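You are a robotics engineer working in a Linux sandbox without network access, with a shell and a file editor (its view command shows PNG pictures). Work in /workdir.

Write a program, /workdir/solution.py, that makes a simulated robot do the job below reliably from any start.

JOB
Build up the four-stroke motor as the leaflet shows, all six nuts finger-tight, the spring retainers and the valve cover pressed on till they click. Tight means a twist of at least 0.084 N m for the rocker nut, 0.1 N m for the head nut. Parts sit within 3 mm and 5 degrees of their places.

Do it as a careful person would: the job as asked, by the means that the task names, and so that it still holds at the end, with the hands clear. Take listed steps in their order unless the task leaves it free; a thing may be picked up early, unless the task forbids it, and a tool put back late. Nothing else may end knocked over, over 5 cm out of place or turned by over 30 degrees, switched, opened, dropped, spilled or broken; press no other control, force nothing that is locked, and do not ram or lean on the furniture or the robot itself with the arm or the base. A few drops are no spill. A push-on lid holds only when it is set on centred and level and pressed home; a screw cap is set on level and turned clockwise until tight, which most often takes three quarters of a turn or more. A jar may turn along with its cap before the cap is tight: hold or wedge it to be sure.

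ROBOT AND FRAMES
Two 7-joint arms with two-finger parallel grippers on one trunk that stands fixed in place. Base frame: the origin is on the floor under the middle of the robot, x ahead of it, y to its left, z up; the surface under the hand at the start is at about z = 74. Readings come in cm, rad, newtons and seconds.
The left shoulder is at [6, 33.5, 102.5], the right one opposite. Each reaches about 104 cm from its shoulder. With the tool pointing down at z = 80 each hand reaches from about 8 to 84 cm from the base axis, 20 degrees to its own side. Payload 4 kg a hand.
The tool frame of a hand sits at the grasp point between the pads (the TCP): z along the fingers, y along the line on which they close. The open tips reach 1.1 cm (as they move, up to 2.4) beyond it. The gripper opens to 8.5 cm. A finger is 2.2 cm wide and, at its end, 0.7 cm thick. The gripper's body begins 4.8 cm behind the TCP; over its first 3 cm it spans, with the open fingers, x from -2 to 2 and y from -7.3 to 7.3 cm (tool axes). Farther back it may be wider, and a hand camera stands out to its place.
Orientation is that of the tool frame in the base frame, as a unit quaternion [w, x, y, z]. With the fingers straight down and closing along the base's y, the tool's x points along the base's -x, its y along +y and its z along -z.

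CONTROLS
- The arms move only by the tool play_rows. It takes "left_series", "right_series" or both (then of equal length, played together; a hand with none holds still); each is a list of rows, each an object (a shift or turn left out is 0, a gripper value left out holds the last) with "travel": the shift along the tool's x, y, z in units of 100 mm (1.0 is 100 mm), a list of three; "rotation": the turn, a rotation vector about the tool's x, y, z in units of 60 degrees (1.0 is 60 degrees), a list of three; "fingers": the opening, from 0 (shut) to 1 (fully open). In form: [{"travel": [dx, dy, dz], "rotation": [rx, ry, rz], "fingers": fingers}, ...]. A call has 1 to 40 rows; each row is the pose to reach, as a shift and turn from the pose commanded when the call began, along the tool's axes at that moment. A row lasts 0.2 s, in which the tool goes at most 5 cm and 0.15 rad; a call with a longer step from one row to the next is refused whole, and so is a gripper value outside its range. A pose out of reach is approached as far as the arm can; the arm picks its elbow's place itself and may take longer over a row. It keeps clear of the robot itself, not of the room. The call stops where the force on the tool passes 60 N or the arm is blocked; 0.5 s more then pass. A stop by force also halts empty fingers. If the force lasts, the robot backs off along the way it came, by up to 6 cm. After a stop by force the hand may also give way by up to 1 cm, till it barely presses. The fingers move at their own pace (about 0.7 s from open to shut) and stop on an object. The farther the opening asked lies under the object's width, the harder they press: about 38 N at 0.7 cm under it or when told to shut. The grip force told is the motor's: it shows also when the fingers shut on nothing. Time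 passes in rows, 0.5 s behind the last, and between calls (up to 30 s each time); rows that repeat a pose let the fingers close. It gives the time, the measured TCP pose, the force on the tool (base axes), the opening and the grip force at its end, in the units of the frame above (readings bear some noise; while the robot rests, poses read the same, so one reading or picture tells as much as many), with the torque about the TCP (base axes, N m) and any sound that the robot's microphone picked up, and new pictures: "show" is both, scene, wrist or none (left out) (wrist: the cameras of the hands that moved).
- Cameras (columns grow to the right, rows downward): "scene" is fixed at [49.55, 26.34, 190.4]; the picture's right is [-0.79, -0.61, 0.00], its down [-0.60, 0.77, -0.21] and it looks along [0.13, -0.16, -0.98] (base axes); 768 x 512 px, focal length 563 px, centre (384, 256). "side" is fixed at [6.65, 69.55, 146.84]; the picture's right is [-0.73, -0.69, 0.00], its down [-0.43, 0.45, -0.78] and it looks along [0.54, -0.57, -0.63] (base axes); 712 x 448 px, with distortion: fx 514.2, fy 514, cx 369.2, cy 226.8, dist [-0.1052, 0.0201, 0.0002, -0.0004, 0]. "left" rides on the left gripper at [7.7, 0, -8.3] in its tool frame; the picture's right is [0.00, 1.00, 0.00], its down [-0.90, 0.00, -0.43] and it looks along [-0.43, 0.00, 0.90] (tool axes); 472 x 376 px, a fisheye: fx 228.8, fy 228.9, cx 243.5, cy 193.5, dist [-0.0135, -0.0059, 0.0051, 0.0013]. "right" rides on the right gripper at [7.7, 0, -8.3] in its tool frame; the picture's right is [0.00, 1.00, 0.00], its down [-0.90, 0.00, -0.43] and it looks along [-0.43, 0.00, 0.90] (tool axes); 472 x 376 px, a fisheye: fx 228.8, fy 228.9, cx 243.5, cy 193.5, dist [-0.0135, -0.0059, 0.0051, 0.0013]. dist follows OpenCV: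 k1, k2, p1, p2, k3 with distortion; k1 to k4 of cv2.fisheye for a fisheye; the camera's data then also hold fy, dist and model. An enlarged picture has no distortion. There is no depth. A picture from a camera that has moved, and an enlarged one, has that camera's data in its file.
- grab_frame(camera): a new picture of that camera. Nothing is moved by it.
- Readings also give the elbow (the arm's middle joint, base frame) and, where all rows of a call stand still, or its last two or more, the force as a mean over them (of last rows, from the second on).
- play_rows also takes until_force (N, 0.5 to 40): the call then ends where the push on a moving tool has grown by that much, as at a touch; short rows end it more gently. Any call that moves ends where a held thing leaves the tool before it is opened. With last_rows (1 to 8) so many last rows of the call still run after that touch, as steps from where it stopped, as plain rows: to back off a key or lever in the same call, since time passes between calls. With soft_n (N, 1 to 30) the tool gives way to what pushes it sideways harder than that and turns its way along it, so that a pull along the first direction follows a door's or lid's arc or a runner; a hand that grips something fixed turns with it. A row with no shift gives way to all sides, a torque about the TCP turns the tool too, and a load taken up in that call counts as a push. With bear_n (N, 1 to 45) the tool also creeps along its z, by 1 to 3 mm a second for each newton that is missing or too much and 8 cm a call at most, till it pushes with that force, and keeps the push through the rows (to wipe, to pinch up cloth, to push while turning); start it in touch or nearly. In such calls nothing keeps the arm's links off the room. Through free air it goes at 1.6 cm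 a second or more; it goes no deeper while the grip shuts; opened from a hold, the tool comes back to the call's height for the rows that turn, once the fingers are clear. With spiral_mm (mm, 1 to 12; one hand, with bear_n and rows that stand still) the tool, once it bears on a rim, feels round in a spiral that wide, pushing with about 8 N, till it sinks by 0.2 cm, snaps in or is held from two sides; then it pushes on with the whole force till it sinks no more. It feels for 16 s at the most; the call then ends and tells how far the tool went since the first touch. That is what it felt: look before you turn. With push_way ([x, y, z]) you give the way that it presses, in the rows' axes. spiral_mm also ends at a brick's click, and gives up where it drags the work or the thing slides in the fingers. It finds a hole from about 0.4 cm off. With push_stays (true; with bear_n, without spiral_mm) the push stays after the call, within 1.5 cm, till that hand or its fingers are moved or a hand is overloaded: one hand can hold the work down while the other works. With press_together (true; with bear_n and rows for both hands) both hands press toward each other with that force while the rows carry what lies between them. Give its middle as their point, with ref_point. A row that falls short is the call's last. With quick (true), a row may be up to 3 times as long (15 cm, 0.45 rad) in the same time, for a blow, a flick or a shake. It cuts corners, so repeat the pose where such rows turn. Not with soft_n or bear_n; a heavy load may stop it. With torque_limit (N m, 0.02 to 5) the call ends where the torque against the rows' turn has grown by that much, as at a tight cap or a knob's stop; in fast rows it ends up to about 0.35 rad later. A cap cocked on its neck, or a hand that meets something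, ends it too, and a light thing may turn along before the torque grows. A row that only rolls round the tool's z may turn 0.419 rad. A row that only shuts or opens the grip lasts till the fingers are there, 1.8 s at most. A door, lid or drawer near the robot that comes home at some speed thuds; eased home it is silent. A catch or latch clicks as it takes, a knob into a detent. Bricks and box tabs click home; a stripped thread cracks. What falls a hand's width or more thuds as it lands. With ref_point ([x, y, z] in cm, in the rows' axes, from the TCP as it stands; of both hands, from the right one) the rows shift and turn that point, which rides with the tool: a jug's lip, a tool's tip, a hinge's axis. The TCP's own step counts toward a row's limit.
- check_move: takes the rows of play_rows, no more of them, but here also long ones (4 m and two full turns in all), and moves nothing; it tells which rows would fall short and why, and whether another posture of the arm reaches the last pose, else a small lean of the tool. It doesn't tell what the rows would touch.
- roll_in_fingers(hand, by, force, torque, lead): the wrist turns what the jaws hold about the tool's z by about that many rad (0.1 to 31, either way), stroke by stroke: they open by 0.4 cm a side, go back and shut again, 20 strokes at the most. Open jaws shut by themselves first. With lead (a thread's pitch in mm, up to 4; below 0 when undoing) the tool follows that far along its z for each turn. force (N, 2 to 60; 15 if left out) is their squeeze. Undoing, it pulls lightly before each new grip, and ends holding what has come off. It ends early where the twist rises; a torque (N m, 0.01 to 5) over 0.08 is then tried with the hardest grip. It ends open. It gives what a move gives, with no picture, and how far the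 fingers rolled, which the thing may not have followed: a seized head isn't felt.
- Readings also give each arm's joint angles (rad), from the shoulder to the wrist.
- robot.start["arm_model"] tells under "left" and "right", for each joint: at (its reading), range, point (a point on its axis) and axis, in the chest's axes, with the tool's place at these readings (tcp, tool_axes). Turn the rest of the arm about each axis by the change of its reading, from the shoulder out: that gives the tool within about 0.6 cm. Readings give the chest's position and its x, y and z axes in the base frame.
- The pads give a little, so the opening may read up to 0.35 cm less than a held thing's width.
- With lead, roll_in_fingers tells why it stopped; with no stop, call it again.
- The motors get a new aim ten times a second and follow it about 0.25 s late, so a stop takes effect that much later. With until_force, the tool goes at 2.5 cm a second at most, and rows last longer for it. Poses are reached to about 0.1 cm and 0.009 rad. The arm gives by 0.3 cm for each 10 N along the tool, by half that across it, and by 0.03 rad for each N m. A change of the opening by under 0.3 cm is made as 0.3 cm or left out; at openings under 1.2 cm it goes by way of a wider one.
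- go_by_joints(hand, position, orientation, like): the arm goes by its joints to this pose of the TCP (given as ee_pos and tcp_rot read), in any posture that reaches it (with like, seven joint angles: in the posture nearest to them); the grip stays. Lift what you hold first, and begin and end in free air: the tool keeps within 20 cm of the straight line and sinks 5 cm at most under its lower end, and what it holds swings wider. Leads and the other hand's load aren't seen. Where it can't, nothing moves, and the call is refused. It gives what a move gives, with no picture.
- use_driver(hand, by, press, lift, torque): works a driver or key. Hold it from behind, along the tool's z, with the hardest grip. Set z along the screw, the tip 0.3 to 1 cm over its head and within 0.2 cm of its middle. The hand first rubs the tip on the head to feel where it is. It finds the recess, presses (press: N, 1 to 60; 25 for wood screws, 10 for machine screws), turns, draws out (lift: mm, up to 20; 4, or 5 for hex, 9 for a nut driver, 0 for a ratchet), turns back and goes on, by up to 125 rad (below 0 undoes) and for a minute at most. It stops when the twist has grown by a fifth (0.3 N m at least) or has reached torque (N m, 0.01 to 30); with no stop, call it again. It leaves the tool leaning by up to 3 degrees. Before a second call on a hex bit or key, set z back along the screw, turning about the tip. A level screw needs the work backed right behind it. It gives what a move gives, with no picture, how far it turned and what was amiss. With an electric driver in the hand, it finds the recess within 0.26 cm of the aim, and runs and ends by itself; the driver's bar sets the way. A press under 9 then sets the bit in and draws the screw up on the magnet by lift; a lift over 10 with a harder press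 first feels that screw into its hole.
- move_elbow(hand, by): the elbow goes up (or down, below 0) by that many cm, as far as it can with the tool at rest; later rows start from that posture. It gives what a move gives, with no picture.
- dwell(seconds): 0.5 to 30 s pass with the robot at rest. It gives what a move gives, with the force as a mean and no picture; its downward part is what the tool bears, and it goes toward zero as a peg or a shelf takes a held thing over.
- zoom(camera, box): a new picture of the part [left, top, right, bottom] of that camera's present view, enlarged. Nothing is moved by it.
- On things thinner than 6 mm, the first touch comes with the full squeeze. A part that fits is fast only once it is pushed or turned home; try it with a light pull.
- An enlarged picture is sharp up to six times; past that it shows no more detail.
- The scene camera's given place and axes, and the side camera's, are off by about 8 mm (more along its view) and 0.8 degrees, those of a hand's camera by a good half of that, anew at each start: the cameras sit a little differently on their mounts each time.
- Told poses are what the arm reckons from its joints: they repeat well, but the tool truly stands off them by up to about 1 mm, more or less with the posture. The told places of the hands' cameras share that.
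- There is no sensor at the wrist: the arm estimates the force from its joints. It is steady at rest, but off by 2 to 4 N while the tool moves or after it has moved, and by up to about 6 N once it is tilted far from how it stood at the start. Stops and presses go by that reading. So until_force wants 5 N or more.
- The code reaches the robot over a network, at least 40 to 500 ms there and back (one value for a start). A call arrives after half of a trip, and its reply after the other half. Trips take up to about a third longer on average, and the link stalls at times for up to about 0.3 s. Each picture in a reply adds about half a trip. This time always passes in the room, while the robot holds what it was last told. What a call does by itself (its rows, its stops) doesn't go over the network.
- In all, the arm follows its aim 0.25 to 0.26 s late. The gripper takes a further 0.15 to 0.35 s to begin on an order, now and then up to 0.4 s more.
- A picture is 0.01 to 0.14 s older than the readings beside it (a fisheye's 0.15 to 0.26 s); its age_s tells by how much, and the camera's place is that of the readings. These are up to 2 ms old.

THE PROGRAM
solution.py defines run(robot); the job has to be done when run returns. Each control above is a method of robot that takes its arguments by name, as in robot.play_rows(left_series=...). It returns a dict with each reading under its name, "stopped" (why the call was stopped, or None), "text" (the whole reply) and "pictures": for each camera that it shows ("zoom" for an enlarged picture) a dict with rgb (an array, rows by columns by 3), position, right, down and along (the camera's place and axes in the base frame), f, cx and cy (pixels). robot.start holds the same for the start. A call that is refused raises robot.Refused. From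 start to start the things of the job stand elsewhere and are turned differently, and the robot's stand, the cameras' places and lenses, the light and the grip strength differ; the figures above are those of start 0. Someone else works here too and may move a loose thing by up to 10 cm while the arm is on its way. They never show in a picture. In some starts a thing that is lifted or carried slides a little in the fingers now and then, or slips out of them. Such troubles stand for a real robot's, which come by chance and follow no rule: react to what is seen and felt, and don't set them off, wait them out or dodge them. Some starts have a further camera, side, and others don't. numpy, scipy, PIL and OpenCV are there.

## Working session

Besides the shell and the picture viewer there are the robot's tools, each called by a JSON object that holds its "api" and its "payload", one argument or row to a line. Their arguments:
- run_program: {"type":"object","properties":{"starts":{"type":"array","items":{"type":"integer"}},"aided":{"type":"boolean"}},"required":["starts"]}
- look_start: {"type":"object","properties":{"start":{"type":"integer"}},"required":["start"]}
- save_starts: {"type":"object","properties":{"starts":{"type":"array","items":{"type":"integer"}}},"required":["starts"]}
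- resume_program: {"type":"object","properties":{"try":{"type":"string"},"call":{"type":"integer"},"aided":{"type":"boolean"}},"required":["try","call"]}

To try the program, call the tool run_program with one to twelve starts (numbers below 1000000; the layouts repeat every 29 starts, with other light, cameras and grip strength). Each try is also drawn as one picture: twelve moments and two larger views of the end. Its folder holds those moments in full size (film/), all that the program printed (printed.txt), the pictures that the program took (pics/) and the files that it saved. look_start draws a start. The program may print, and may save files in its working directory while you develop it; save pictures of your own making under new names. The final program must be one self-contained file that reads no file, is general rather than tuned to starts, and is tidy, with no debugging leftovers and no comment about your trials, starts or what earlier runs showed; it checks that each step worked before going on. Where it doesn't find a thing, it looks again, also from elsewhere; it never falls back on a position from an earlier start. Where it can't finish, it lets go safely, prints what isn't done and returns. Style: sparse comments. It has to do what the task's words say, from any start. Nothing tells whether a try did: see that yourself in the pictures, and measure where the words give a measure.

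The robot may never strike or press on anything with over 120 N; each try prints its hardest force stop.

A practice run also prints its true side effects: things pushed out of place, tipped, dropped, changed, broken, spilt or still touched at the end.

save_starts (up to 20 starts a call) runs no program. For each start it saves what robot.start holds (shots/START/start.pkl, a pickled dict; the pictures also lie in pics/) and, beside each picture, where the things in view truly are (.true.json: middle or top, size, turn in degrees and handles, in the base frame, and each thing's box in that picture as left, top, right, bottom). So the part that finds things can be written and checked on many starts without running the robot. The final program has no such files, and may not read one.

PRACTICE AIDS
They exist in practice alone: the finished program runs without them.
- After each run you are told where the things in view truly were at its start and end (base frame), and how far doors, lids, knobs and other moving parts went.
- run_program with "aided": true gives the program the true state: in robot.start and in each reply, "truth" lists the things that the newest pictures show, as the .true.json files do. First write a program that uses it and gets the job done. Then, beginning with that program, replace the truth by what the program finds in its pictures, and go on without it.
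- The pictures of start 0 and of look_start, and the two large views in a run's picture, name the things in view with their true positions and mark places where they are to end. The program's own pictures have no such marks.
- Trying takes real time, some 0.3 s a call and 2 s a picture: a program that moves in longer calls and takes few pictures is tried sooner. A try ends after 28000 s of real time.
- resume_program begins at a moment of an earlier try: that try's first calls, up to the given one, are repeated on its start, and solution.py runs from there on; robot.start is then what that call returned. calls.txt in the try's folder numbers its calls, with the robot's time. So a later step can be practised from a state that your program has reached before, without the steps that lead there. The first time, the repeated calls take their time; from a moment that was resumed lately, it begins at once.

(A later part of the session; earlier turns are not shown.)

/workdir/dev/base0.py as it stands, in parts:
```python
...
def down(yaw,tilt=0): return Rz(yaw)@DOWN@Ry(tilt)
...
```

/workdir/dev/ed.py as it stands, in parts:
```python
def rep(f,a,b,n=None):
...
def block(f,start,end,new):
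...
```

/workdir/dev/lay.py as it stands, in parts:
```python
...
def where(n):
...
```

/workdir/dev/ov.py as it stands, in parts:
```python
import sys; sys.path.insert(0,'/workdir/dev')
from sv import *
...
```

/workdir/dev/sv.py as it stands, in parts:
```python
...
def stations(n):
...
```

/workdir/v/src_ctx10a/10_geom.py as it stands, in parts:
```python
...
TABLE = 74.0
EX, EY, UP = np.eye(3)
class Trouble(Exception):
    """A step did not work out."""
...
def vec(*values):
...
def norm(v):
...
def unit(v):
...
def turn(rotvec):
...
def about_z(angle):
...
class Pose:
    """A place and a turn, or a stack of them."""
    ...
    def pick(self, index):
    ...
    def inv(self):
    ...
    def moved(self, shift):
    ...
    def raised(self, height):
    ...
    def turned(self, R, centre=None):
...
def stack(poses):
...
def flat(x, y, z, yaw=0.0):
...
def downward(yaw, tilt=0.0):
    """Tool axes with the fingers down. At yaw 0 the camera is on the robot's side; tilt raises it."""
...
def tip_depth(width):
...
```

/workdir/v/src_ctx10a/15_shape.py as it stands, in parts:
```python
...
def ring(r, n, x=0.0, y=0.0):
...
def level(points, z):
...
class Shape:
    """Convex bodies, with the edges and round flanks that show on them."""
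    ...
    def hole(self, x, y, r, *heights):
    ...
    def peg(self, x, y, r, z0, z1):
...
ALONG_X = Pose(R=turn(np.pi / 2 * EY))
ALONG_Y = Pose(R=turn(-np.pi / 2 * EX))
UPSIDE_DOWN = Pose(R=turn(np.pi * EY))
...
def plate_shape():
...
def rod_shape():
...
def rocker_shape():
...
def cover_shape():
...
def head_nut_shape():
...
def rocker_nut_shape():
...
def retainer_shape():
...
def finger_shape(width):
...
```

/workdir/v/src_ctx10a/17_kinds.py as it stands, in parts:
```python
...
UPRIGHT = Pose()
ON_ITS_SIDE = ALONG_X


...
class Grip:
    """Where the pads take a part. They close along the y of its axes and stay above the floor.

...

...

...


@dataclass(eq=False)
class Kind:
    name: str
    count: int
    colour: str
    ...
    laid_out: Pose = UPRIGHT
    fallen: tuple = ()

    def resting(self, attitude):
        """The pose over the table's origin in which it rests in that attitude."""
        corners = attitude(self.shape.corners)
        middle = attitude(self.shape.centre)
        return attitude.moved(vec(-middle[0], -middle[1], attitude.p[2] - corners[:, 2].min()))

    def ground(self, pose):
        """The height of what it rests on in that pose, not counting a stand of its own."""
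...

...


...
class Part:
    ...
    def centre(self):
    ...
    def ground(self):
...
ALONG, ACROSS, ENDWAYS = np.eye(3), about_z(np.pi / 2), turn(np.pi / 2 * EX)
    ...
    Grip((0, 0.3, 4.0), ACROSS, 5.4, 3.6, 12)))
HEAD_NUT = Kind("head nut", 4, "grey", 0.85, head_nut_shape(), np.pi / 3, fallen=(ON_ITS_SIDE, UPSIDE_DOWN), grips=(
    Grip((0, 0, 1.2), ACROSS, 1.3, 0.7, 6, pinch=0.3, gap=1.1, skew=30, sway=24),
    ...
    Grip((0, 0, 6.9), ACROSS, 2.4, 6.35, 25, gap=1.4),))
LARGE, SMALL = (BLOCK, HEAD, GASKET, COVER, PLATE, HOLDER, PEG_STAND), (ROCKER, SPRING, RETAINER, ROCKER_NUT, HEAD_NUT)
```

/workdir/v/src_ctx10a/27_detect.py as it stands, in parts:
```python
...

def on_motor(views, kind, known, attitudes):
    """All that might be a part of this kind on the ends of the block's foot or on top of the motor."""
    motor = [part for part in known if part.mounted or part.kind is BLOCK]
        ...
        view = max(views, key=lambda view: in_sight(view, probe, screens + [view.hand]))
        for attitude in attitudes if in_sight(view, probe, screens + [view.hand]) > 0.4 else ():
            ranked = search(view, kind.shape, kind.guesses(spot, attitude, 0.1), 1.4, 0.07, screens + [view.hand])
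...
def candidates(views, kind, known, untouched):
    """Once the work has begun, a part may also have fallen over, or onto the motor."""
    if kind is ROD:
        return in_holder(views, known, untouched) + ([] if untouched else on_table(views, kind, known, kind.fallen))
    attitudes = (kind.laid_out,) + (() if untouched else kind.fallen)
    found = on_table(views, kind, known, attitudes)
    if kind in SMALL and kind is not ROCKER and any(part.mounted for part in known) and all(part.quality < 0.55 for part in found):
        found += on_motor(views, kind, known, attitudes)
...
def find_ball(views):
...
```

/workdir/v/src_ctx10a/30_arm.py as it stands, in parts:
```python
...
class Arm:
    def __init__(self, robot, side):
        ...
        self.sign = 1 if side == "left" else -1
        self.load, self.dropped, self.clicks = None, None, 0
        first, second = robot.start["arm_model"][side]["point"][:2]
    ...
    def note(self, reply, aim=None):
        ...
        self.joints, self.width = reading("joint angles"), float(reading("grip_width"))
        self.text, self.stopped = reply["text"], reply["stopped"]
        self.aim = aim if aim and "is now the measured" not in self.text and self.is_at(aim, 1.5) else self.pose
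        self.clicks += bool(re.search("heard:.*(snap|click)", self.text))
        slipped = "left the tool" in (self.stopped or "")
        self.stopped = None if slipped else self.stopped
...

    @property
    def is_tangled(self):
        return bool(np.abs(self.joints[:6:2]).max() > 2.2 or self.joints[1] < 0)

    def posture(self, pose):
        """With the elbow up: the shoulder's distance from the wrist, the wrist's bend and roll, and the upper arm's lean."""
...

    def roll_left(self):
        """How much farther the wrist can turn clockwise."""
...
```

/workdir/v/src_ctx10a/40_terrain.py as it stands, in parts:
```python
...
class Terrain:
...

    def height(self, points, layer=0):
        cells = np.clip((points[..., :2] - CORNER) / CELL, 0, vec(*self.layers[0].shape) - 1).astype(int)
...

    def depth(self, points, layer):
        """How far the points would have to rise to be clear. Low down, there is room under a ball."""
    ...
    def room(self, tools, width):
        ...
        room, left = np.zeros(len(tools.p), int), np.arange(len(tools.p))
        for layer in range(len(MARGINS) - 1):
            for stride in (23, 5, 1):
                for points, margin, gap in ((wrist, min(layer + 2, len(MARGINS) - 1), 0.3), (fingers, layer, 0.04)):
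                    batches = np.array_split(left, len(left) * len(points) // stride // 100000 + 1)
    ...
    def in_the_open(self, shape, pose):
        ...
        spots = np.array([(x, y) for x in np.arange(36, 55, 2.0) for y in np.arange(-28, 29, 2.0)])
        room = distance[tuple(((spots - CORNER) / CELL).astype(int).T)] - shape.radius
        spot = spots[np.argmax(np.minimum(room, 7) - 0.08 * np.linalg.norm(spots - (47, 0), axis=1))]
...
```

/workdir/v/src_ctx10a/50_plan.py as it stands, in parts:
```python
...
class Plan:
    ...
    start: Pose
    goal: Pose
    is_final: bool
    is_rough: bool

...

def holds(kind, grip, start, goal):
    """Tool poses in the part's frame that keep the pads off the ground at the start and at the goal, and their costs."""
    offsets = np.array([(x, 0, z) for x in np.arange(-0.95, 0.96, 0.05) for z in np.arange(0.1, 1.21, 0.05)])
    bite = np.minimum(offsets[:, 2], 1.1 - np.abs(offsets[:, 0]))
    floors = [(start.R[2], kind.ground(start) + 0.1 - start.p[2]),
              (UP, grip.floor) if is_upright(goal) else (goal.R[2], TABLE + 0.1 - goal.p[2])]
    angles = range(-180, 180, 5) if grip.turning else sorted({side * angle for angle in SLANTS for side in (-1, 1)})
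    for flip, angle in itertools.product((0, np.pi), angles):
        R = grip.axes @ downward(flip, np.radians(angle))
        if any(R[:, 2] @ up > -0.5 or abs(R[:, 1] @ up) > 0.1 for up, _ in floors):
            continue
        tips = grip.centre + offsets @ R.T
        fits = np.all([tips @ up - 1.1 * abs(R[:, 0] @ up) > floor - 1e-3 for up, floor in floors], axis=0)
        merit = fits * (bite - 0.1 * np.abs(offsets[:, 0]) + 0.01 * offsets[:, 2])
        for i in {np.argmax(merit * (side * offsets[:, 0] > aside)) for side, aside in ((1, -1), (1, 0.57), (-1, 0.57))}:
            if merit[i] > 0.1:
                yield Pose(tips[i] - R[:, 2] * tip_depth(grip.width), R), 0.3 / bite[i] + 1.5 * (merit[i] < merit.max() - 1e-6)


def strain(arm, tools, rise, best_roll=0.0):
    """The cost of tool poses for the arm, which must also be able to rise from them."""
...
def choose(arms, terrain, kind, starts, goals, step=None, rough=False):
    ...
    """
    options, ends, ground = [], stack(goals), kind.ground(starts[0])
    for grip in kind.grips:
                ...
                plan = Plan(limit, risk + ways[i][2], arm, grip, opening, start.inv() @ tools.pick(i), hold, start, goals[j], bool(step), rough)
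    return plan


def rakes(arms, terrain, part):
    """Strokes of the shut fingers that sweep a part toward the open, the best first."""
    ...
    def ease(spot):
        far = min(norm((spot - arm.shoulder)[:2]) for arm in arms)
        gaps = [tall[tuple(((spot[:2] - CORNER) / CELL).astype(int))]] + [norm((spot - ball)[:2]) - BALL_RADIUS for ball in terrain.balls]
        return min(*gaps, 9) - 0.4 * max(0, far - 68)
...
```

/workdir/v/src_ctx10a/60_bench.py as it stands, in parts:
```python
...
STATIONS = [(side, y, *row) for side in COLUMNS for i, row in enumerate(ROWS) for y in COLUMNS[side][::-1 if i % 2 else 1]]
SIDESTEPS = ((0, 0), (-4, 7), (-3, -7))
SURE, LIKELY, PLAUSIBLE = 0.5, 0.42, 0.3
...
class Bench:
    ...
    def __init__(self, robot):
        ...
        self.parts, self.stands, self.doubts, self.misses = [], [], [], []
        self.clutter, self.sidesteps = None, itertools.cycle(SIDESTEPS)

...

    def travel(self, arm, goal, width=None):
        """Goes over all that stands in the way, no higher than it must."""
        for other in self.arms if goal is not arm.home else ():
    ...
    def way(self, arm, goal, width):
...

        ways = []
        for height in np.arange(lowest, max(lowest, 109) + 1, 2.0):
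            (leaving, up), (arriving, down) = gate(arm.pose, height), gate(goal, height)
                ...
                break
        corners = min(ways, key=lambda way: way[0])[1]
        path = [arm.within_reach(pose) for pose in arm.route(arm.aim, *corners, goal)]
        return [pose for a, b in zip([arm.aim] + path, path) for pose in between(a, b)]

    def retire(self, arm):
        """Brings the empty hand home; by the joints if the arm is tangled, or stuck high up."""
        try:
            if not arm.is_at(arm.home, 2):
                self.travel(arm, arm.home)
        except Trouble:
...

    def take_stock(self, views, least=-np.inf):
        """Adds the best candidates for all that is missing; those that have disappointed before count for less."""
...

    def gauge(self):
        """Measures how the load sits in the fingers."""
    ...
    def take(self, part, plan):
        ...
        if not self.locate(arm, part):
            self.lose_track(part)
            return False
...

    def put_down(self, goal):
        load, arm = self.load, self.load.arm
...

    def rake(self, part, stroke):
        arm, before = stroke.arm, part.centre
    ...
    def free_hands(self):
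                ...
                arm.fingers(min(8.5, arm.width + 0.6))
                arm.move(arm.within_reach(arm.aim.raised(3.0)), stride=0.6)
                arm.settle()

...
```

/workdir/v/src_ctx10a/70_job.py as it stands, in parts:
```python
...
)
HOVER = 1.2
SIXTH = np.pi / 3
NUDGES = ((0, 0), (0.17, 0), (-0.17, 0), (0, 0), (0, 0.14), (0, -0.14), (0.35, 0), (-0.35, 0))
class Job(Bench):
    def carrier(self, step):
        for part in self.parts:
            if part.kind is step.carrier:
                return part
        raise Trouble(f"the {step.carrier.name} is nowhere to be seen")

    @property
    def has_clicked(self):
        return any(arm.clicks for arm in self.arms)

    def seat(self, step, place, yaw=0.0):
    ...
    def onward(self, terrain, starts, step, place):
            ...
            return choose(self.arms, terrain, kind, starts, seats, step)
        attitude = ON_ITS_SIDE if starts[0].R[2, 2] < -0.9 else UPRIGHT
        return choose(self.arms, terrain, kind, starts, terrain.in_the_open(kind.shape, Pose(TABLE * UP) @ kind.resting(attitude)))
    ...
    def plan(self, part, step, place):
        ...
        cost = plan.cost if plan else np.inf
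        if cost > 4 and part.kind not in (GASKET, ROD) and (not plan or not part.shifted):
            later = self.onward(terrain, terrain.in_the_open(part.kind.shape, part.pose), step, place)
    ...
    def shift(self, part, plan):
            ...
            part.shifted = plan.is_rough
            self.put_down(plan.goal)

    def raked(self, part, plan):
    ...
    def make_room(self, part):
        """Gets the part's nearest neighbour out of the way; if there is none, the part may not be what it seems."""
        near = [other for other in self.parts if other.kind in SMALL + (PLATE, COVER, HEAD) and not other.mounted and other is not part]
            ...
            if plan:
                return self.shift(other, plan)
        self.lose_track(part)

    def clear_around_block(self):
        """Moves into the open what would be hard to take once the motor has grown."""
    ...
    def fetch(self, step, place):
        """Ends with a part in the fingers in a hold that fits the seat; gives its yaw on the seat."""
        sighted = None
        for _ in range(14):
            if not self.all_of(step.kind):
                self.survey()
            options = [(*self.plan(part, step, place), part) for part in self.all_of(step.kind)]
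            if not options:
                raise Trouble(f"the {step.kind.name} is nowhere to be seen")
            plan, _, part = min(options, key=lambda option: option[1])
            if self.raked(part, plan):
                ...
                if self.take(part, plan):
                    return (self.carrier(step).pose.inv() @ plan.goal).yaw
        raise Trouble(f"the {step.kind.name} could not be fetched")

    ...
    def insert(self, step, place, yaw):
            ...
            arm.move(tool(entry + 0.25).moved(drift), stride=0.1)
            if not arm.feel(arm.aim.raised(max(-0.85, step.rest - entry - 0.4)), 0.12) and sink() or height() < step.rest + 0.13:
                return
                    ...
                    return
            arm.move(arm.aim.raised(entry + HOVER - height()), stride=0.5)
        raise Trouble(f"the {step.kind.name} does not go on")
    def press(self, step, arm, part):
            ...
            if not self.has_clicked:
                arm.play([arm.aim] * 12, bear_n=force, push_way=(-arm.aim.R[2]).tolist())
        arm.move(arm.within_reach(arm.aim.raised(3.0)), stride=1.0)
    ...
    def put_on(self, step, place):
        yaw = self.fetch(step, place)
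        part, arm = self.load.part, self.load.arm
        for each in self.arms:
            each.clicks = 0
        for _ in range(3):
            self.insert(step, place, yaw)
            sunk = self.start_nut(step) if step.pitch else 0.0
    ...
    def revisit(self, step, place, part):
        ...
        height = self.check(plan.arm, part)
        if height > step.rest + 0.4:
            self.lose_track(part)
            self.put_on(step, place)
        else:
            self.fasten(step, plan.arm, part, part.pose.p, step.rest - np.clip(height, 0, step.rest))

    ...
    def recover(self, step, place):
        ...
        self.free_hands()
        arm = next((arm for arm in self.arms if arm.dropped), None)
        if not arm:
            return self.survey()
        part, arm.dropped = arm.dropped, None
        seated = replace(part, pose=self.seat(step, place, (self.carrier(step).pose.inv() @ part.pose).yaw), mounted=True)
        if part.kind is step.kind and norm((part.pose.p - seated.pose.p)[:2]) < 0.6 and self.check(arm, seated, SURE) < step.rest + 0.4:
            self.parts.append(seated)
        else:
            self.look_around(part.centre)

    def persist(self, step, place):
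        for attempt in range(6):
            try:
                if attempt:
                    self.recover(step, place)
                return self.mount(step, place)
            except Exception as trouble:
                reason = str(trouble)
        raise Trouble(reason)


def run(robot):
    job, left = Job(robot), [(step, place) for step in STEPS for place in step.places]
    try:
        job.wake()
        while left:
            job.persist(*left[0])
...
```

```bash
cd /workdir && cat > /tmp/e.py <<'EOF'
import sys; sys.path.insert(0,'/workdir/dev')
from ed import *
# ---- kinds
f='17_kinds.py'
block(f,'    """Where the pads take a part.','    @property\n    def asked','''    """Where the pads take a part that lies in this attitude. They close along the y of its axes and stay above the floor.

    Slant is the most that the hand may lean at the seat. Skew and sway are how far the pads may be turned or tipped
    against the part when it is only moved aside; angles in degrees. Fall is how far over its rest it may be let go.
    """
    centre: tuple
    axes: np.ndarray
    width: float
    floor: float
    slant: float = -1
    pinch: float = 0.8
    gap: float = 1.0
    skew: float = 0
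    sway: float = 0
    attitude: Pose = UPRIGHT
    fall: float = 0.0

    @property
    def turning(self):
        return self.attitude is not UPRIGHT

''')
rep(f,'''class Kind:
    name: str''','''class Kind:
    """Halfway is the attitude in which a part that lay upside down is put down, to be taken anew."""
    name: str''')
rep(f,'''    fallen: tuple = ()

''','''    fallen: tuple = ()
    halfway: Pose = ON_ITS_SIDE

''')
rep(f,'''ON_ITS_SIDE = ALONG_X
''','''ON_ITS_SIDE, ON_ITS_END = ALONG_X, ALONG_Y
''')
rep(f,'''        return attitude.moved(vec(-middle[0]''','''        return attitude.moved(vec(-middle[0]''')
block(f,'HEAD_NUT = Kind(','LARGE, SMALL','''HEAD_NUT = Kind("head nut", 4, "grey", 0.85, head_nut_shape(), np.pi / 3, fallen=(Pose(R=turn(1.7 * EY)), UPSIDE_DOWN), grips=(
    Grip((0, 0, 1.2), ACROSS, 1.3, 0.7, 6, pinch=0.3, gap=1.1, skew=30, sway=24),
    Grip((0, 0, 1.3), ALONG, 1.5, 0.15, pinch=0.5, skew=30, sway=12, attitude=ON_ITS_SIDE, fall=0.4),
    Grip((0, 0, 0.1), ALONG, 1.65, 0.15, pinch=0.7, skew=30, sway=18, attitude=UPSIDE_DOWN)))
PLATE = Kind("guide plate", 1, "brass", 2.7, plate_shape(), grips=(
    Grip((0, 0.75, 1.15), ALONG, 0.3, 0.5, 20, gap=1.3, skew=30, sway=12),))
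ROD = Kind("push rod", 2, "grey", 1.4, rod_shape(), 0, laid_out=ON_ITS_SIDE, grips=(
    Grip((0, 0, 10.55), ALONG, 0.6, 9.6, 45, gap=1.6),
    Grip((0, 0, 10.4), ALONG, 0.6, 9.4, 55, gap=1.4, skew=10, attitude=ON_ITS_SIDE, fall=1.2)))
SPRING = Kind("spring", 2, "blue", 1.1, Shape(0.1).peg(0, 0, 1.0, 0, 2.4).hole(0, 0, 0.72, 0, 2.4), 0, fallen=(ON_ITS_SIDE,), grips=(
    Grip((0, 0, 1.85), ALONG, 2.0, 1.3, 16, pinch=0.3, sway=24),
    Grip((0, 0, 1.5), ALONG, 2.0, 0.15, pinch=0.3, skew=20, sway=12, attitude=ON_ITS_SIDE)))
RETAINER = Kind("retainer", 2, "brass", 1.05, retainer_shape(), 0, fallen=(ON_ITS_SIDE, UPSIDE_DOWN), halfway=Pose(R=turn(1.23 * EY)), grips=(
    Grip((0, 0, 0.4), ALONG, 2.1, 0.2, 9),
    Grip((0, 0, 0.55), ALONG, 2.1, 0.1),
    *(Grip((0, 0, 0.3), ALONG, 2.1, 0.1, attitude=attitude, fall=1.1) for attitude in (ON_ITS_SIDE, UPSIDE_DOWN))))
ROCKER = Kind("rocker", 2, "grey", 1.9, rocker_shape(), np.pi, fallen=(ON_ITS_SIDE, UPSIDE_DOWN), grips=(
    Grip((0, 0, 0.75), ACROSS, 1.7, 0.2, 20, skew=20, sway=18),
    Grip((0, 0, 0.45), ALONG, 6.4, 0.1),
    *(Grip((-0.25, 0, 0.15), ALONG, 6.4, 0.1, skew=10, attitude=attitude, fall=1.1) for attitude in (ON_ITS_SIDE, UPSIDE_DOWN))))
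ROCKER_NUT = Kind("rocker nut", 2, "brass", 0.9, rocker_nut_shape(), np.pi / 3, laid_out=ON_ITS_SIDE, fallen=(UPRIGHT, UPSIDE_DOWN), grips=(
    Grip((0, 0, 1.55), ACROSS, 1.3, 1.12, 6, pinch=0.3, gap=1.1, skew=30, sway=18),
    Grip((0, 0, 1.43), ALONG, 1.5, 0.15, pinch=0.5, skew=30, sway=12, attitude=ON_ITS_SIDE),
    Grip((0, 0, 0.95), ENDWAYS, 1.89, 0.15, pinch=0.5, skew=30, sway=18, attitude=ON_ITS_SIDE),
    Grip((0, 0, 0.35), ALONG, 1.3, 0.15, pinch=0.6, gap=1.3, skew=30, sway=12, attitude=UPSIDE_DOWN)))
COVER = Kind("cover", 1, "red", 4.8, cover_shape(), np.pi, fallen=(ON_ITS_SIDE, ON_ITS_END, UPSIDE_DOWN), grips=(
    Grip((0, 0, 6.9), ACROSS, 2.4, 6.35, 25, gap=1.4),
    Grip((0, 0, 7.3), ALONG, 5.6, 6.35, gap=1.4, attitude=ON_ITS_SIDE),
    Grip((0, 0, 7.3), ACROSS, 2.4, 6.35, gap=1.4, attitude=ON_ITS_END),
    Grip((0, 4.37, 0.8), ALONG, 0.3, 0, gap=1.6, attitude=UPSIDE_DOWN)))
''')
rep(f,'''    def resting(self, attitude):''','''    @property
    def attitudes(self):
        return self.laid_out, *self.fallen

    def resting(self, attitude):''')
# ---- detect
f='27_detect.py'
block(f,'''    if kind is ROD:
        return in_holder''','    if kind in SMALL and kind is not ROCKER','''    if kind is ROD:
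        return in_holder(views, known, untouched) + ([] if untouched else on_table(views, kind, known, kind.attitudes))
    found = on_table(views, kind, known, kind.attitudes[:1 if untouched else None])
''')
rep(f,'on_motor(views, kind, known, attitudes)\n    return found','on_motor(views, kind, known)\n    return found')
rep(f,'def on_motor(views, kind, known, attitudes):','def on_motor(views, kind, known):')
rep(f,'for attitude in attitudes if in_sight','for attitude in kind.attitudes if in_sight')
# ---- arm
f='30_arm.py'
rep(f,'self.load, self.dropped, self.clicks = None, None, 0','self.load, self.dropped, self.clicked = None, None, False')
rep(f,'self.text, self.stopped = reply["text"], reply["stopped"]','self.text, self.stopped, self.time = reply["text"], reply["stopped"], reply["time_s"]')
rep(f,'''        self.clicks += bool(re.search("heard:.*(snap|click)", self.text))
''','''        sound = re.search("heard:.*(snap|click|pop)", self.text)
        self.clicked = sound[1] != "pop" if sound else self.clicked
''')
# ---- terrain
f='40_terrain.py'
rep(f,'''                for points, margin, gap in ((wrist, min(layer + 2, len(MARGINS) - 1), 0.3), (fingers, layer, 0.04)):''','''                for points, margin, gap in ((wrist, wider, 0.3 if layer else 0.05), (fingers, layer, 0.04)):''')
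rep(f,'        for layer in range(len(MARGINS) - 1):','        for layer, wider in enumerate((1, 3, 4, 5, 5)):')
# ---- plan
f='50_plan.py'
rep(f,'''    goal: Pose
    is_final''','''    goal: Pose
    fall: float
    is_final''')
block(f,'def holds(','def strain','''def holds(kind, grip, start, goal):
    """Tool poses in the part's frame that keep the pads off the ground, their costs, and the fall that is left at the goal."""
    offsets = np.array([(x, 0, z) for x in np.arange(-0.95, 0.96, 0.05) for z in np.arange(0.1, 1.21, 0.05)])
    bite = np.minimum(offsets[:, 2], 1.1 - np.abs(offsets[:, 0]))
    floors = [(start.R[2], kind.ground(start) + (0.05 if grip.fall else 0.1) - start.p[2]),
              (UP, grip.floor) if is_upright(goal) else (goal.R[2], TABLE + 0.1 - goal.p[2])]
    angles = range(-180, 180, 5) if grip.turning else sorted({side * angle for angle in SLANTS for side in (-1, 1)})
    for flip, angle in itertools.product((0, np.pi), angles):
        R = grip.axes @ downward(flip, np.radians(angle))
        if any(R[:, 2] @ up > -0.48 or abs(R[:, 1] @ up) > 0.1 for up, _ in floors):
            continue
        tips = grip.centre + offsets @ R.T
        sunk, fall = (np.maximum(0, floor - 1e-3 - tips @ up + 1.1 * abs(R[:, 0] @ up)) for up, floor in floors)
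        merit = (sunk == 0) * (fall <= grip.fall) * (np.where(fall > 0, np.minimum(bite, 0.3), bite) - 0.1 * np.abs(offsets[:, 0]) + 0.01 * offsets[:, 2])
        for i in {np.argmax((merit - 0.05 * fall) * (side * offsets[:, 0] > aside)) for side, aside in ((1, -1), (1, 0.57), (-1, 0.57))}:
            if merit[i] > (0.05 if grip.fall else 0.1):
                yield Pose(tips[i] - R[:, 2] * tip_depth(grip.width), R), 0.3 / bite[i] + 1.5 * (merit[i] < merit.max() - 1e-6), fall[i]


''')
block(f,'    options, ends, ground = [], stack(goals)','def rakes','''    options, ground = [], kind.ground(starts[0])
    for grip in kind.grips:
        if norm(grip.attitude.R[2] - starts[0].R[2]) > 0.7:
            continue
        ways = [(start, *way) for start in starts for way in (tolerated(start, grip) if rough else [(start, 0.0)])]
        begins, risks = stack([forced for _, forced, _ in ways]), vec(*(risk for _, _, risk in ways))
        opening = grip.width + grip.gap + 0.4 * bool(rough and grip.skew)
        for (hold, cost, fall), arm in itertools.product(holds(kind, grip, starts[0], goals[0]), arms):
            if (step or kind in (GASKET, HEAD)) and slant(goals[0] @ hold) > grip.slant + 0.5:
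                continue
            tools, ends = begins @ hold, stack(goals).raised(fall) @ hold
            tools = tools.raised(np.maximum(0, ground + 0.08 - tools(finger_shape(round(opening, 1)).corners)[..., 2].min(axis=1)))
            sight = unit(hold(arm.mount.p) - kind.shape.centre)
            cost += 4 * (kind is ROD and abs(sight[2]) > 0.96) + 8 * (grip.turning and sight @ starts[0].R[2] < 0.45)
            taking = cost + risks + strain(arm, tools, 4.0 if kind is ROD else 2.0)
            giving = strain(arm, ends, *((step.rise, -2.0 * bool(step.pitch)) if step else (2.0,)))
            options.append((taking.min() + giving.min(), arm, grip, opening, hold, fall, ways, begins, tools, ends, taking, giving))
    plan, limit = None, np.inf
    for bound, arm, grip, opening, hold, fall, ways, begins, tools, ends, taking, giving in sorted(options, key=lambda option: option[0]):
        if bound >= limit:
            break
        first, i, risk = cheapest(terrain, arm, tools, taking, opening, begins(kind.shape.centre), limit - giving.min())
        if i is not None:
            second, j, _ = cheapest(terrain, arm, ends, giving, grip.width + 0.6, ends(hold.inv()(kind.shape.centre)), limit - first)
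            if j is not None:
                start, limit = ways[i][0], first + second
                plan = Plan(limit, risk + ways[i][2], arm, grip, opening, start.inv() @ tools.pick(i), hold, start, goals[j], fall, bool(step), rough)
    return plan


def vantage(arms, terrain, part):
    """The arm and the tool pose for a close look at the part from above; the pose is None if there is no room."""
    ways = np.array(list(itertools.product(np.arange(24) * np.pi / 12, (0, 0.25, 0.5, 0.7), (6, 10, 15, 21))))
    tools = stack([Pose(part.centre, downward(yaw, tilt)) @ Pose(-(away + part.kind.shape.radius) * UP) for yaw, tilt, away in ways])
    offers = []
    for arm in arms:
        costs = strain(arm, tools, 1.0) + 0.2 * ways[:, 2] + 1.5 * arm.is_at(arm.home, 2)
        offers.append((*cheapest(terrain, arm, tools, costs, 8.5, np.tile(part.centre, (len(ways), 1)), np.inf), arm))
    _, i, _, arm = min(offers, key=lambda offer: offer[0])
    return arm, None if i is None else tools.pick(i)


''')
rep(f,'''        gaps = [tall[tuple(((spot[:2] - CORNER) / CELL).astype(int))]] + [''','''        gaps = [tall[terrain.cells(spot)]] + [''')
f='40_terrain.py'
block(f,'    def height(self, points','    def depth','''    def cells(self, points):
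        cells = np.clip((points[..., :2] - CORNER) / CELL, 0, vec(*self.layers[0].shape) - 1).astype(int)
        return cells[..., 0], cells[..., 1]

    def height(self, points, layer=0):
        return self.layers[layer][self.cells(points)] / 100 + TABLE

''')
rep(f,'distance[tuple(((spots - CORNER) / CELL).astype(int).T)]','distance[self.cells(spots)]')
# ---- bench
f='60_bench.py'
rep(f,'SIDESTEPS = ((0, 0), (-4, 7), (-3, -7))','SIDESTEPS = ((0, 0), (-4, 7), (-3, -7), (0, 3), (-6, -2))\nCARRYING_HEIGHT, BERTH = 2.6, level(ring(5, 8), 0)')
rep(f,'None, itertools.cycle(SIDESTEPS)','None, list(SIDESTEPS)')
rep(f,'''        ways = []
        for height''','''        def lowered(pose):
            low = arm.within_reach(pose.raised(min(0, TABLE + CARRYING_HEIGHT - pose(body)[:, 2].min())))
            return low if arm.load and terrain.depth(low(body) + BERTH[:, None], -1).max() < 0 else arm.within_reach(pose)

        ways = []
        for height''')
block(f,'        corners = min(ways, key=lambda way: way[0])[1]','    def retire','''        corners = min(ways, key=lambda way: way[0])[1]
        path = [lowered(pose) for pose in arm.route(arm.aim, *corners, goal)[:-1]]
        path = [b for a, b in zip([arm.aim] + path, path) if not np.allclose(a(BERTH), b(BERTH), atol=0.01)] + [arm.within_reach(goal)]
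        return [pose for a, b in zip([arm.aim] + path, path) for pose in between(a, b)]

''')
rep(f,'''    def travel(self, arm, goal, width=None):
        """Goes over all that stands in the way, no higher than it must."""''','''    def travel(self, arm, goal, width=None):
        """Goes over all that stands in the way, no higher than it must. Over open table a load is kept low."""''')
rep(f,'''        try:
            if not arm.is_at(arm.home, 2):''','''        try:
            if slant(arm.aim) > 35 and arm.aim.p[2] < TABLE + 12:
                arm.follow(self.way(arm, arm.aim.turned(turn(-lean(arm.aim))).raised(8), None))
            if not arm.is_at(arm.home, 2):''')
block(f,'    def take_stock(','    def gauge(','''    def take_stock(self, views):
        """Adds the best candidates for all that is missing. Once the work has begun, each must bear a close look."""
        untouched = self.clutter is None
        for group in ([BLOCK], [HEAD], [GASKET], [COVER], [PLATE], [HOLDER, PEG_STAND], [ROD], SMALL):
            offers = [part for kind in group if kind in self.missing() for part in candidates(views, kind, self.parts, untouched)]
            refuted = len(self.doubts)
            for part in sorted(offers, key=lambda part: -part.quality):
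                doubted = sum(other.kind is part.kind and norm((other.centre - part.centre)[:2]) < 1.5 for other in self.doubts)
                if part.quality < 0.25 + 0.2 * doubted or len(self.doubts) > refuted + 2:
                    continue
                if part.kind in self.missing() and not any(overlap(part, other) for other in self.parts):
                    self.parts.append(part)
                    if not untouched and part.kind.grips and not self.is_in_holder(part):
                        self.inspect(part)

    def survey(self):
        """Looks over the whole table, from other places than before; tells whether there were any left."""
        if not self.sidesteps:
            return False
        views = self.photograph(STATIONS, *self.sidesteps.pop(0))
        self.parts = [part for part in self.parts if part.mounted or part.quality > SURE or part.kind is BLOCK]
        far = [view for view in views if view.pose.p[0] > 60]
        self.parts += [] if self.all_of(BALL) else find_ball(far)
        self.parts += [] if self.all_of(LEAFLET) else find_leaflets(far)
        self.take_stock(views)
        self.clutter = clutter_map(views, self.parts)
        return True

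    def is_in_holder(self, part):
        return part.kind is ROD and is_upright(part.pose) and not part.mounted and bool(self.all_of(HOLDER))

    def find_again(self, part):
        """Looks for a part that may have moved: first where it was, then from the nearest stations."""
        if self.is_in_holder(part):
            self.parts = [other for other in self.parts if other.kind is not HOLDER and not self.is_in_holder(other)]
        elif self.inspect(part):
            return
        nearest = sorted(STATIONS, key=lambda station: norm(vec(station[4], station[1]) - part.centre[:2]))[:4]
        self.take_stock(self.photograph([station for station in STATIONS if station in nearest]))

    def match(self, view, part, guesses, radius, slack=ON_TABLE, **options):
        """The quality and the pose of the best of the guesses, once they are slid about and drawn onto the picture."""
        shape, screens = part.kind.shape, self.screens(view, part)
        ranked = search(view, shape, guesses, radius, np.clip(0.02 * max(shape.radius, radius), 0.04, 0.1), screens)
        seen = [Part(part.kind, fit([(view, shape, screens)], pose, slack, reach=0.2, **options)) for _, pose in ranked[:3]]
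        return max(((rating(view, one, screens), one.pose) for one in seen), key=lambda item: item[0], default=(0, part.pose))

    def inspect(self, part):
        """Looks from close above at a part that may have rolled or turned over, and forgets it if it isn't there."""
        kind, (arm, tool) = part.kind, vantage(self.arms, self.terrain(), part)
        if tool:
            self.travel(arm, tool, 8.5)
            spot = vec(*part.centre[:2], part.ground)
            for radius, least in ((4.0, PLAUSIBLE), (0.6, LIKELY)):
                view = arm.look(part.centre, kind.shape.radius + radius)
                found = [self.match(view, part, kind.guesses(spot, attitude, max(0.07, 0.025 * kind.shape.radius)), radius) for attitude in kind.attitudes]
                quality, pose = max(found, key=lambda item: item[0] + 0.05 * is_upright(item[1]))
                if quality < least:
                    break
                part.pose, part.quality, part.mounted = pose, quality, False
                spot[:2] = part.centre[:2]
            else:
                return True
        self.parts.remove(part)
        self.doubts.append(part)
        return False

    def locate(self, arm, part):
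        """Takes a close look at a resting part; tells whether it may still be about where and how it was last seen."""
        shape, backed = part.kind.shape, False
        if self.is_in_holder(part):
            holder = self.all_of(HOLDER)[0]
            within = holder.pose.inv() @ part.pose
            backed = self.locate(arm, holder)
            part.pose = holder.pose @ within
            prior = flat(*part.pose.p, part.pose.yaw)
            guesses = [prior.turned(turn(vec(a, b, 0))) for a, b in itertools.product(np.linspace(-0.06, 0.06, 5), repeat=2)]
            options = dict(radius=0.2, slack=vec(0.08, 0.08, 0.02, 0.05, 0.05, 0), pivot=vec(0, 0, 0), prior=prior)
        else:
            spread = 0 if not part.kind.period and is_upright(part.pose) else min(0.5, 0.9 / shape.radius)
            guesses = [part.pose.turned(about_z(yaw), part.centre) for yaw in np.unique(np.linspace(-spread, spread, 9))]
            options = dict(radius=1.2)
        view = arm.look(part.centre, shape.radius + 1.2)
        if in_sight(view, part, self.screens(view, part)) < 0.25:
            return True
        quality, pose = self.match(view, part, guesses, **options)
        # A part that has fallen over still matches in part.
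        is_there = quality > (min(SURE, 0.65 * part.quality) if part.kind.fallen else 0) and quality > PLAUSIBLE
        if is_there:
            part.pose, part.quality = pose, quality
        return backed or is_there

''')
rep(f,'self.lose_track(part)','self.find_again(part)')
block(f,'    def put_down(','    def rake(','''    def put_down(self, goal, fall=0.0):
        load, arm = self.load, self.load.arm
        rim = max(0, self.terrain().depth(goal(load.part.kind.shape.corners), 0))
        self.travel(arm, (goal @ load.hold).raised(fall + rim + 2.0))
        self.gauge()
        arm.move((goal @ load.hold).raised(fall + rim + 0.9))
        arm.feel((goal @ load.hold).raised(fall - 0.1), 0.15)
        self.let_go(goal)

''')
rep(f,'''                arm.move(arm.within_reach(arm.aim.raised(3.0)), stride=0.6)
                arm.settle()''','''                with suppress(Trouble):
                    arm.move(arm.within_reach(arm.aim.raised(3.0)), stride=0.6)
                arm.settle()''')
# ---- job
f='70_job.py'
rep(f,'HOVER = 1.2\n','HOVER, PATIENCE = 1.2, 5000\n')
rep(f,'return any(arm.clicks for arm in self.arms)\n','''return any(arm.clicked for arm in self.arms)

    @property
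    def is_late(self):
        return any(arm.time > PATIENCE for arm in self.arms)
''')
rep(f,'attitude = ON_ITS_SIDE if starts[0]','attitude = kind.halfway if starts[0]')
rep(f,'if cost > 4 and part.kind not in (GASKET, ROD) and (','if cost > 4 and part.kind is not GASKET and not self.is_in_holder(part) and (')
rep(f,'''            self.put_down(plan.goal)
''','''            self.put_down(plan.goal, plan.fall)
            if plan.fall or not plan.is_rough and not is_upright(plan.goal):
                self.find_again(part)
''')
rep(f,'''"""Gets the part's nearest neighbour out of the way; if there is none, the part may not be what it seems."""''','''"""Gets the part's nearest neighbour out of the way; if there is none, things may not be what they seem."""''')
rep(f,'''                return self.shift(other, plan)
        self.lose_track(part)''','''                return self.shift(other, plan)
        part.quality = 0
        if not self.survey():
            raise Trouble(f"there is no way to take the {part.kind.name}")''')
rep(f,'''gives its yaw on the seat."""
        sighted = None
        for _ in range(14):
            if not self.all_of(step.kind):
                self.survey()
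            options = [(*self.plan(part, step, place), part) for part in self.all_of(step.kind)]
            if not options:
                raise Trouble(f"the {step.kind.name} is nowhere to be seen")
''','''gives the plan that it follows."""
        sighted = None
        for _ in range(14):
            if self.is_late:
                break
            while not self.all_of(step.kind):
                if not self.survey():
                    raise Trouble(f"the {step.kind.name} is nowhere to be seen")
            options = [(*self.plan(part, step, place), part) for part in self.all_of(step.kind)]
''')
rep(f,'                    return (self.carrier(step).pose.inv() @ plan.goal).yaw\n','                    return plan\n')
rep(f,'''        for part in self.parts:
            if part.kind is step.carrier:
                return part
        raise Trouble(f"the {step.carrier.name} is nowhere to be seen")
''','''        for part in self.parts:
            if part.kind is step.carrier:
                return part
        self.survey()
        raise Trouble(f"the {step.carrier.name} is nowhere to be seen")
''') if 0 else None
block(f,'            if not arm.feel(arm.aim.raised(max(-0.85','            arm.move(arm.aim.raised(entry + HOVER - height())','''            is_down = not arm.feel(arm.aim.raised(max(-0.85, step.rest - entry - 0.4)), 0.12) and sink() or height() < step.rest + 0.13
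            if not is_down and (height() < entry - 0.5 or step.kind is HEAD or attempt > 3 and step.kind is not ROD):
                arm.bear(8, spiral_mm=3)
                is_down = sink()
            # The cover stands hardly higher on its rim than in it: only the click tells.
            if step.kind is COVER and height() < step.rest + 0.5 and attempt < 4:
                arm.bear(step.push + 7, spiral_mm=3)
                is_down = self.has_clicked
            if is_down:
                return
''')
rep(f,'arm.play([arm.aim] * 12, bear_n=force, push_way=(-arm.aim.R[2]).tolist())','arm.bear(force, 12)')
rep('30_arm.py','''    def roll_left(self):''','''    def bear(self, force, rows=1, **options):
        """Presses straight down."""
        self.play([self.aim] * rows, bear_n=force, push_way=(-self.aim.R[2]).tolist(), **options)

    def roll_left(self):''')
rep(f,'''        yaw = self.fetch(step, place)
        part, arm = self.load.part, self.load.arm
        for each in self.arms:
            each.clicks = 0
        for _ in range(3):
            self.insert(step, place, yaw)''','''        plan = self.fetch(step, place)
        part, arm, yaw = self.load.part, plan.arm, (self.carrier(step).pose.inv() @ plan.goal).yaw
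        for each in self.arms:
            each.clicked = False
        for _ in range(3):
            self.insert(replace(step, rest=step.rest + plan.fall), place, yaw)''')
rep(f,'''        if height > step.rest + 0.4:
            self.lose_track(part)
            self.put_on(step, place)
        else:
            self.fasten(step, plan.arm, part, part.pose.p, step.rest - np.clip(height, 0, step.rest))''','''        if height < step.rest + 0.4 and (step.kind is not COVER or self.has_clicked):
            return self.fasten(step, plan.arm, part, part.pose.p, step.rest - np.clip(height, 0, step.rest))
        part.pose, part.mounted = part.pose.raised(step.rest), False
        if not self.locate(plan.arm, part):
            self.find_again(part)
        self.put_on(step, place)''')
block(f,'        arm = next((arm for arm in self.arms if arm.dropped), None)','def run(','''        arm = next((arm for arm in self.arms if arm.dropped), None)
        if not any(part.kind is step.carrier for part in self.parts):
            self.survey()
        if arm:
            part, arm.dropped = arm.dropped, None
            seated = replace(part, pose=self.seat(step, place, (self.carrier(step).pose.inv() @ part.pose).yaw), mounted=True)
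            if part.kind is step.kind and norm((part.pose.p - seated.pose.p)[:2]) < 0.6 and self.check(arm, seated, SURE) < step.rest + 0.4:
                return self.parts.append(seated)
            part.pose = part.pose.raised(TABLE - part.ground)
            self.parts.append(part)
            self.find_again(part)

    def persist(self, step, place):
        for attempt in range(8):
            try:
                if attempt:
                    self.recover(step, place)
                return self.mount(step, place)
            except Exception as trouble:
                reason = str(trouble)
            if self.is_late:
                break
        raise Trouble(reason)


''')
EOF
python /tmp/e.py && grep -n 'lose_track\|look_around\|clicks' src/*.py dev/*.py | cut -c1-150; cat dev/ov.py | head -20; cat dev/dry.py
```

```text
src/70_job.py:234:        """Pushes the part down with the fingertips, one on either side of its middle, till it clicks."""
dev/dbg.py:84:for _c, _n in ((Job, 'revisit'), (Job, 'make_room'), (Bench, 'survey'), (Bench, 'lose_track'), (Arm, 'unfold'), (Bench, 'withdraw')):
dev/dry.py:16:    J.lose_track=lose
import sys; sys.path.insert(0,'/workdir/dev')
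from sv import *
g5=pickle.load(open('/workdir/v/g5.pkl','rb'))
def cal(c):
    h=np.array([g5['%s%d'%(c['side'][0].upper(),i)] for i in range(6)]); v=view(c); v.pose=v.pose@Pose(h[:3],turn(h[3:])); return v
def draw(v,items,k=2,im=None,gamma=.7):
    if im is None: im=cv2.resize((255*(v.rgb/255.)**gamma).astype(np.uint8),None,fx=k,fy=k,interpolation=cv2.INTER_CUBIC)
    for shape,pose,*sc in items:
        _,px,n=visible(v,shape,pose,sc[0] if sc else ())
        for u in px: cv2.circle(im,tuple(np.round(((u+.5)*k-.5)*8).astype(int)),8,(255,0,255),-1,cv2.LINE_AA,3)
    return im
def fs(v): return [(finger_shape(round(v.width,1)),v.tool)]
def unpack(d): return View(d['rgb'],Pose(*d['cam']),d['f'],d['c'],Pose(*d['tool']),d['w'])
def survey(n):
    if n>=12: return [unpack(d) for d in pickle.load(open(f'/workdir/runs/021_start{n}/survey.pkl','rb'))]
    S=pickle.load(open(f'/workdir/runs/007_start{n}/shots.pkl','rb')); F=[view(c) for c in S if c['tag']=='fingers']
    E={'left':mount_error(F[:3])[1],'right':mount_error(F[3:])[1]}; S=[c for c in S if c['tag']!='fingers']; out=[]
    for i in range(0,len(S),4):
        T=[view(s) for s in S[i:i+4]]
        for t in T: t.pose=t.pose@E[S[i]['side']]
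from lay import *
def dry(J):
    out=[]; T=time.time()
    def tag(part,p): return f"{part.kind.name}({part.centre[0]:.0f},{part.centre[1]:.0f}){p.arm.side[0]}{'' if p.is_final else ' SH' if p.is_rough else ' UP'} c{p.cost:.0f} r{p.risk:.1f} g{part.kind.grips.index(p.grip)} s{slant(p.start@p.grasp):.0f}/{slant(p.goal@p.hold):.0f}"
    cur={}
    def take(part,p):
        if p.risk>2.4 or p.is_rough or p.cost>(7 if p.is_final else 17): out.append(tag(part,p))
        cur['p']=(part,p); 
        if part.kind is GASKET: J.stands.append(Part(GASKET_STAND,part.pose))
        return True
    def put_down(goal): cur['p'][0].pose=goal
    def rake(part,s):
        out.append(f"RAKE {part.kind.name}({part.centre[0]:.0f},{part.centre[1]:.0f}) {s.shift.round(1).tolist()} {slant(s.tool):.0f}")
        part.pose=s.goal
    def lose(part): raise Trouble('no way to '+part.kind.name)
    J.lose_track=lose
    J.take,J.put_down,J.rake=take,put_down,rake; J.travel=J.sight=lambda *a:None
    for step in STEPS:
        if step.kind is HEAD: J.clear_around_block(); out.append('|')
        for place in step.places:
            try: yaw=J.fetch(step,place)
            except Trouble as e: out.append(f'FAIL {e} {[q.centre[:2].round().tolist() for q in J.all_of(step.kind)]}'); continue
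            part=cur['p'][0]; part.pose=J.seat(step,place,yaw); part.mounted=True
    return out+['%.0fs'%(time.time()-T)]
if __name__=='__main__':
    for n in eval(sys.argv[1]): print(n,'; '.join(dry(lay(n))),flush=True)
```

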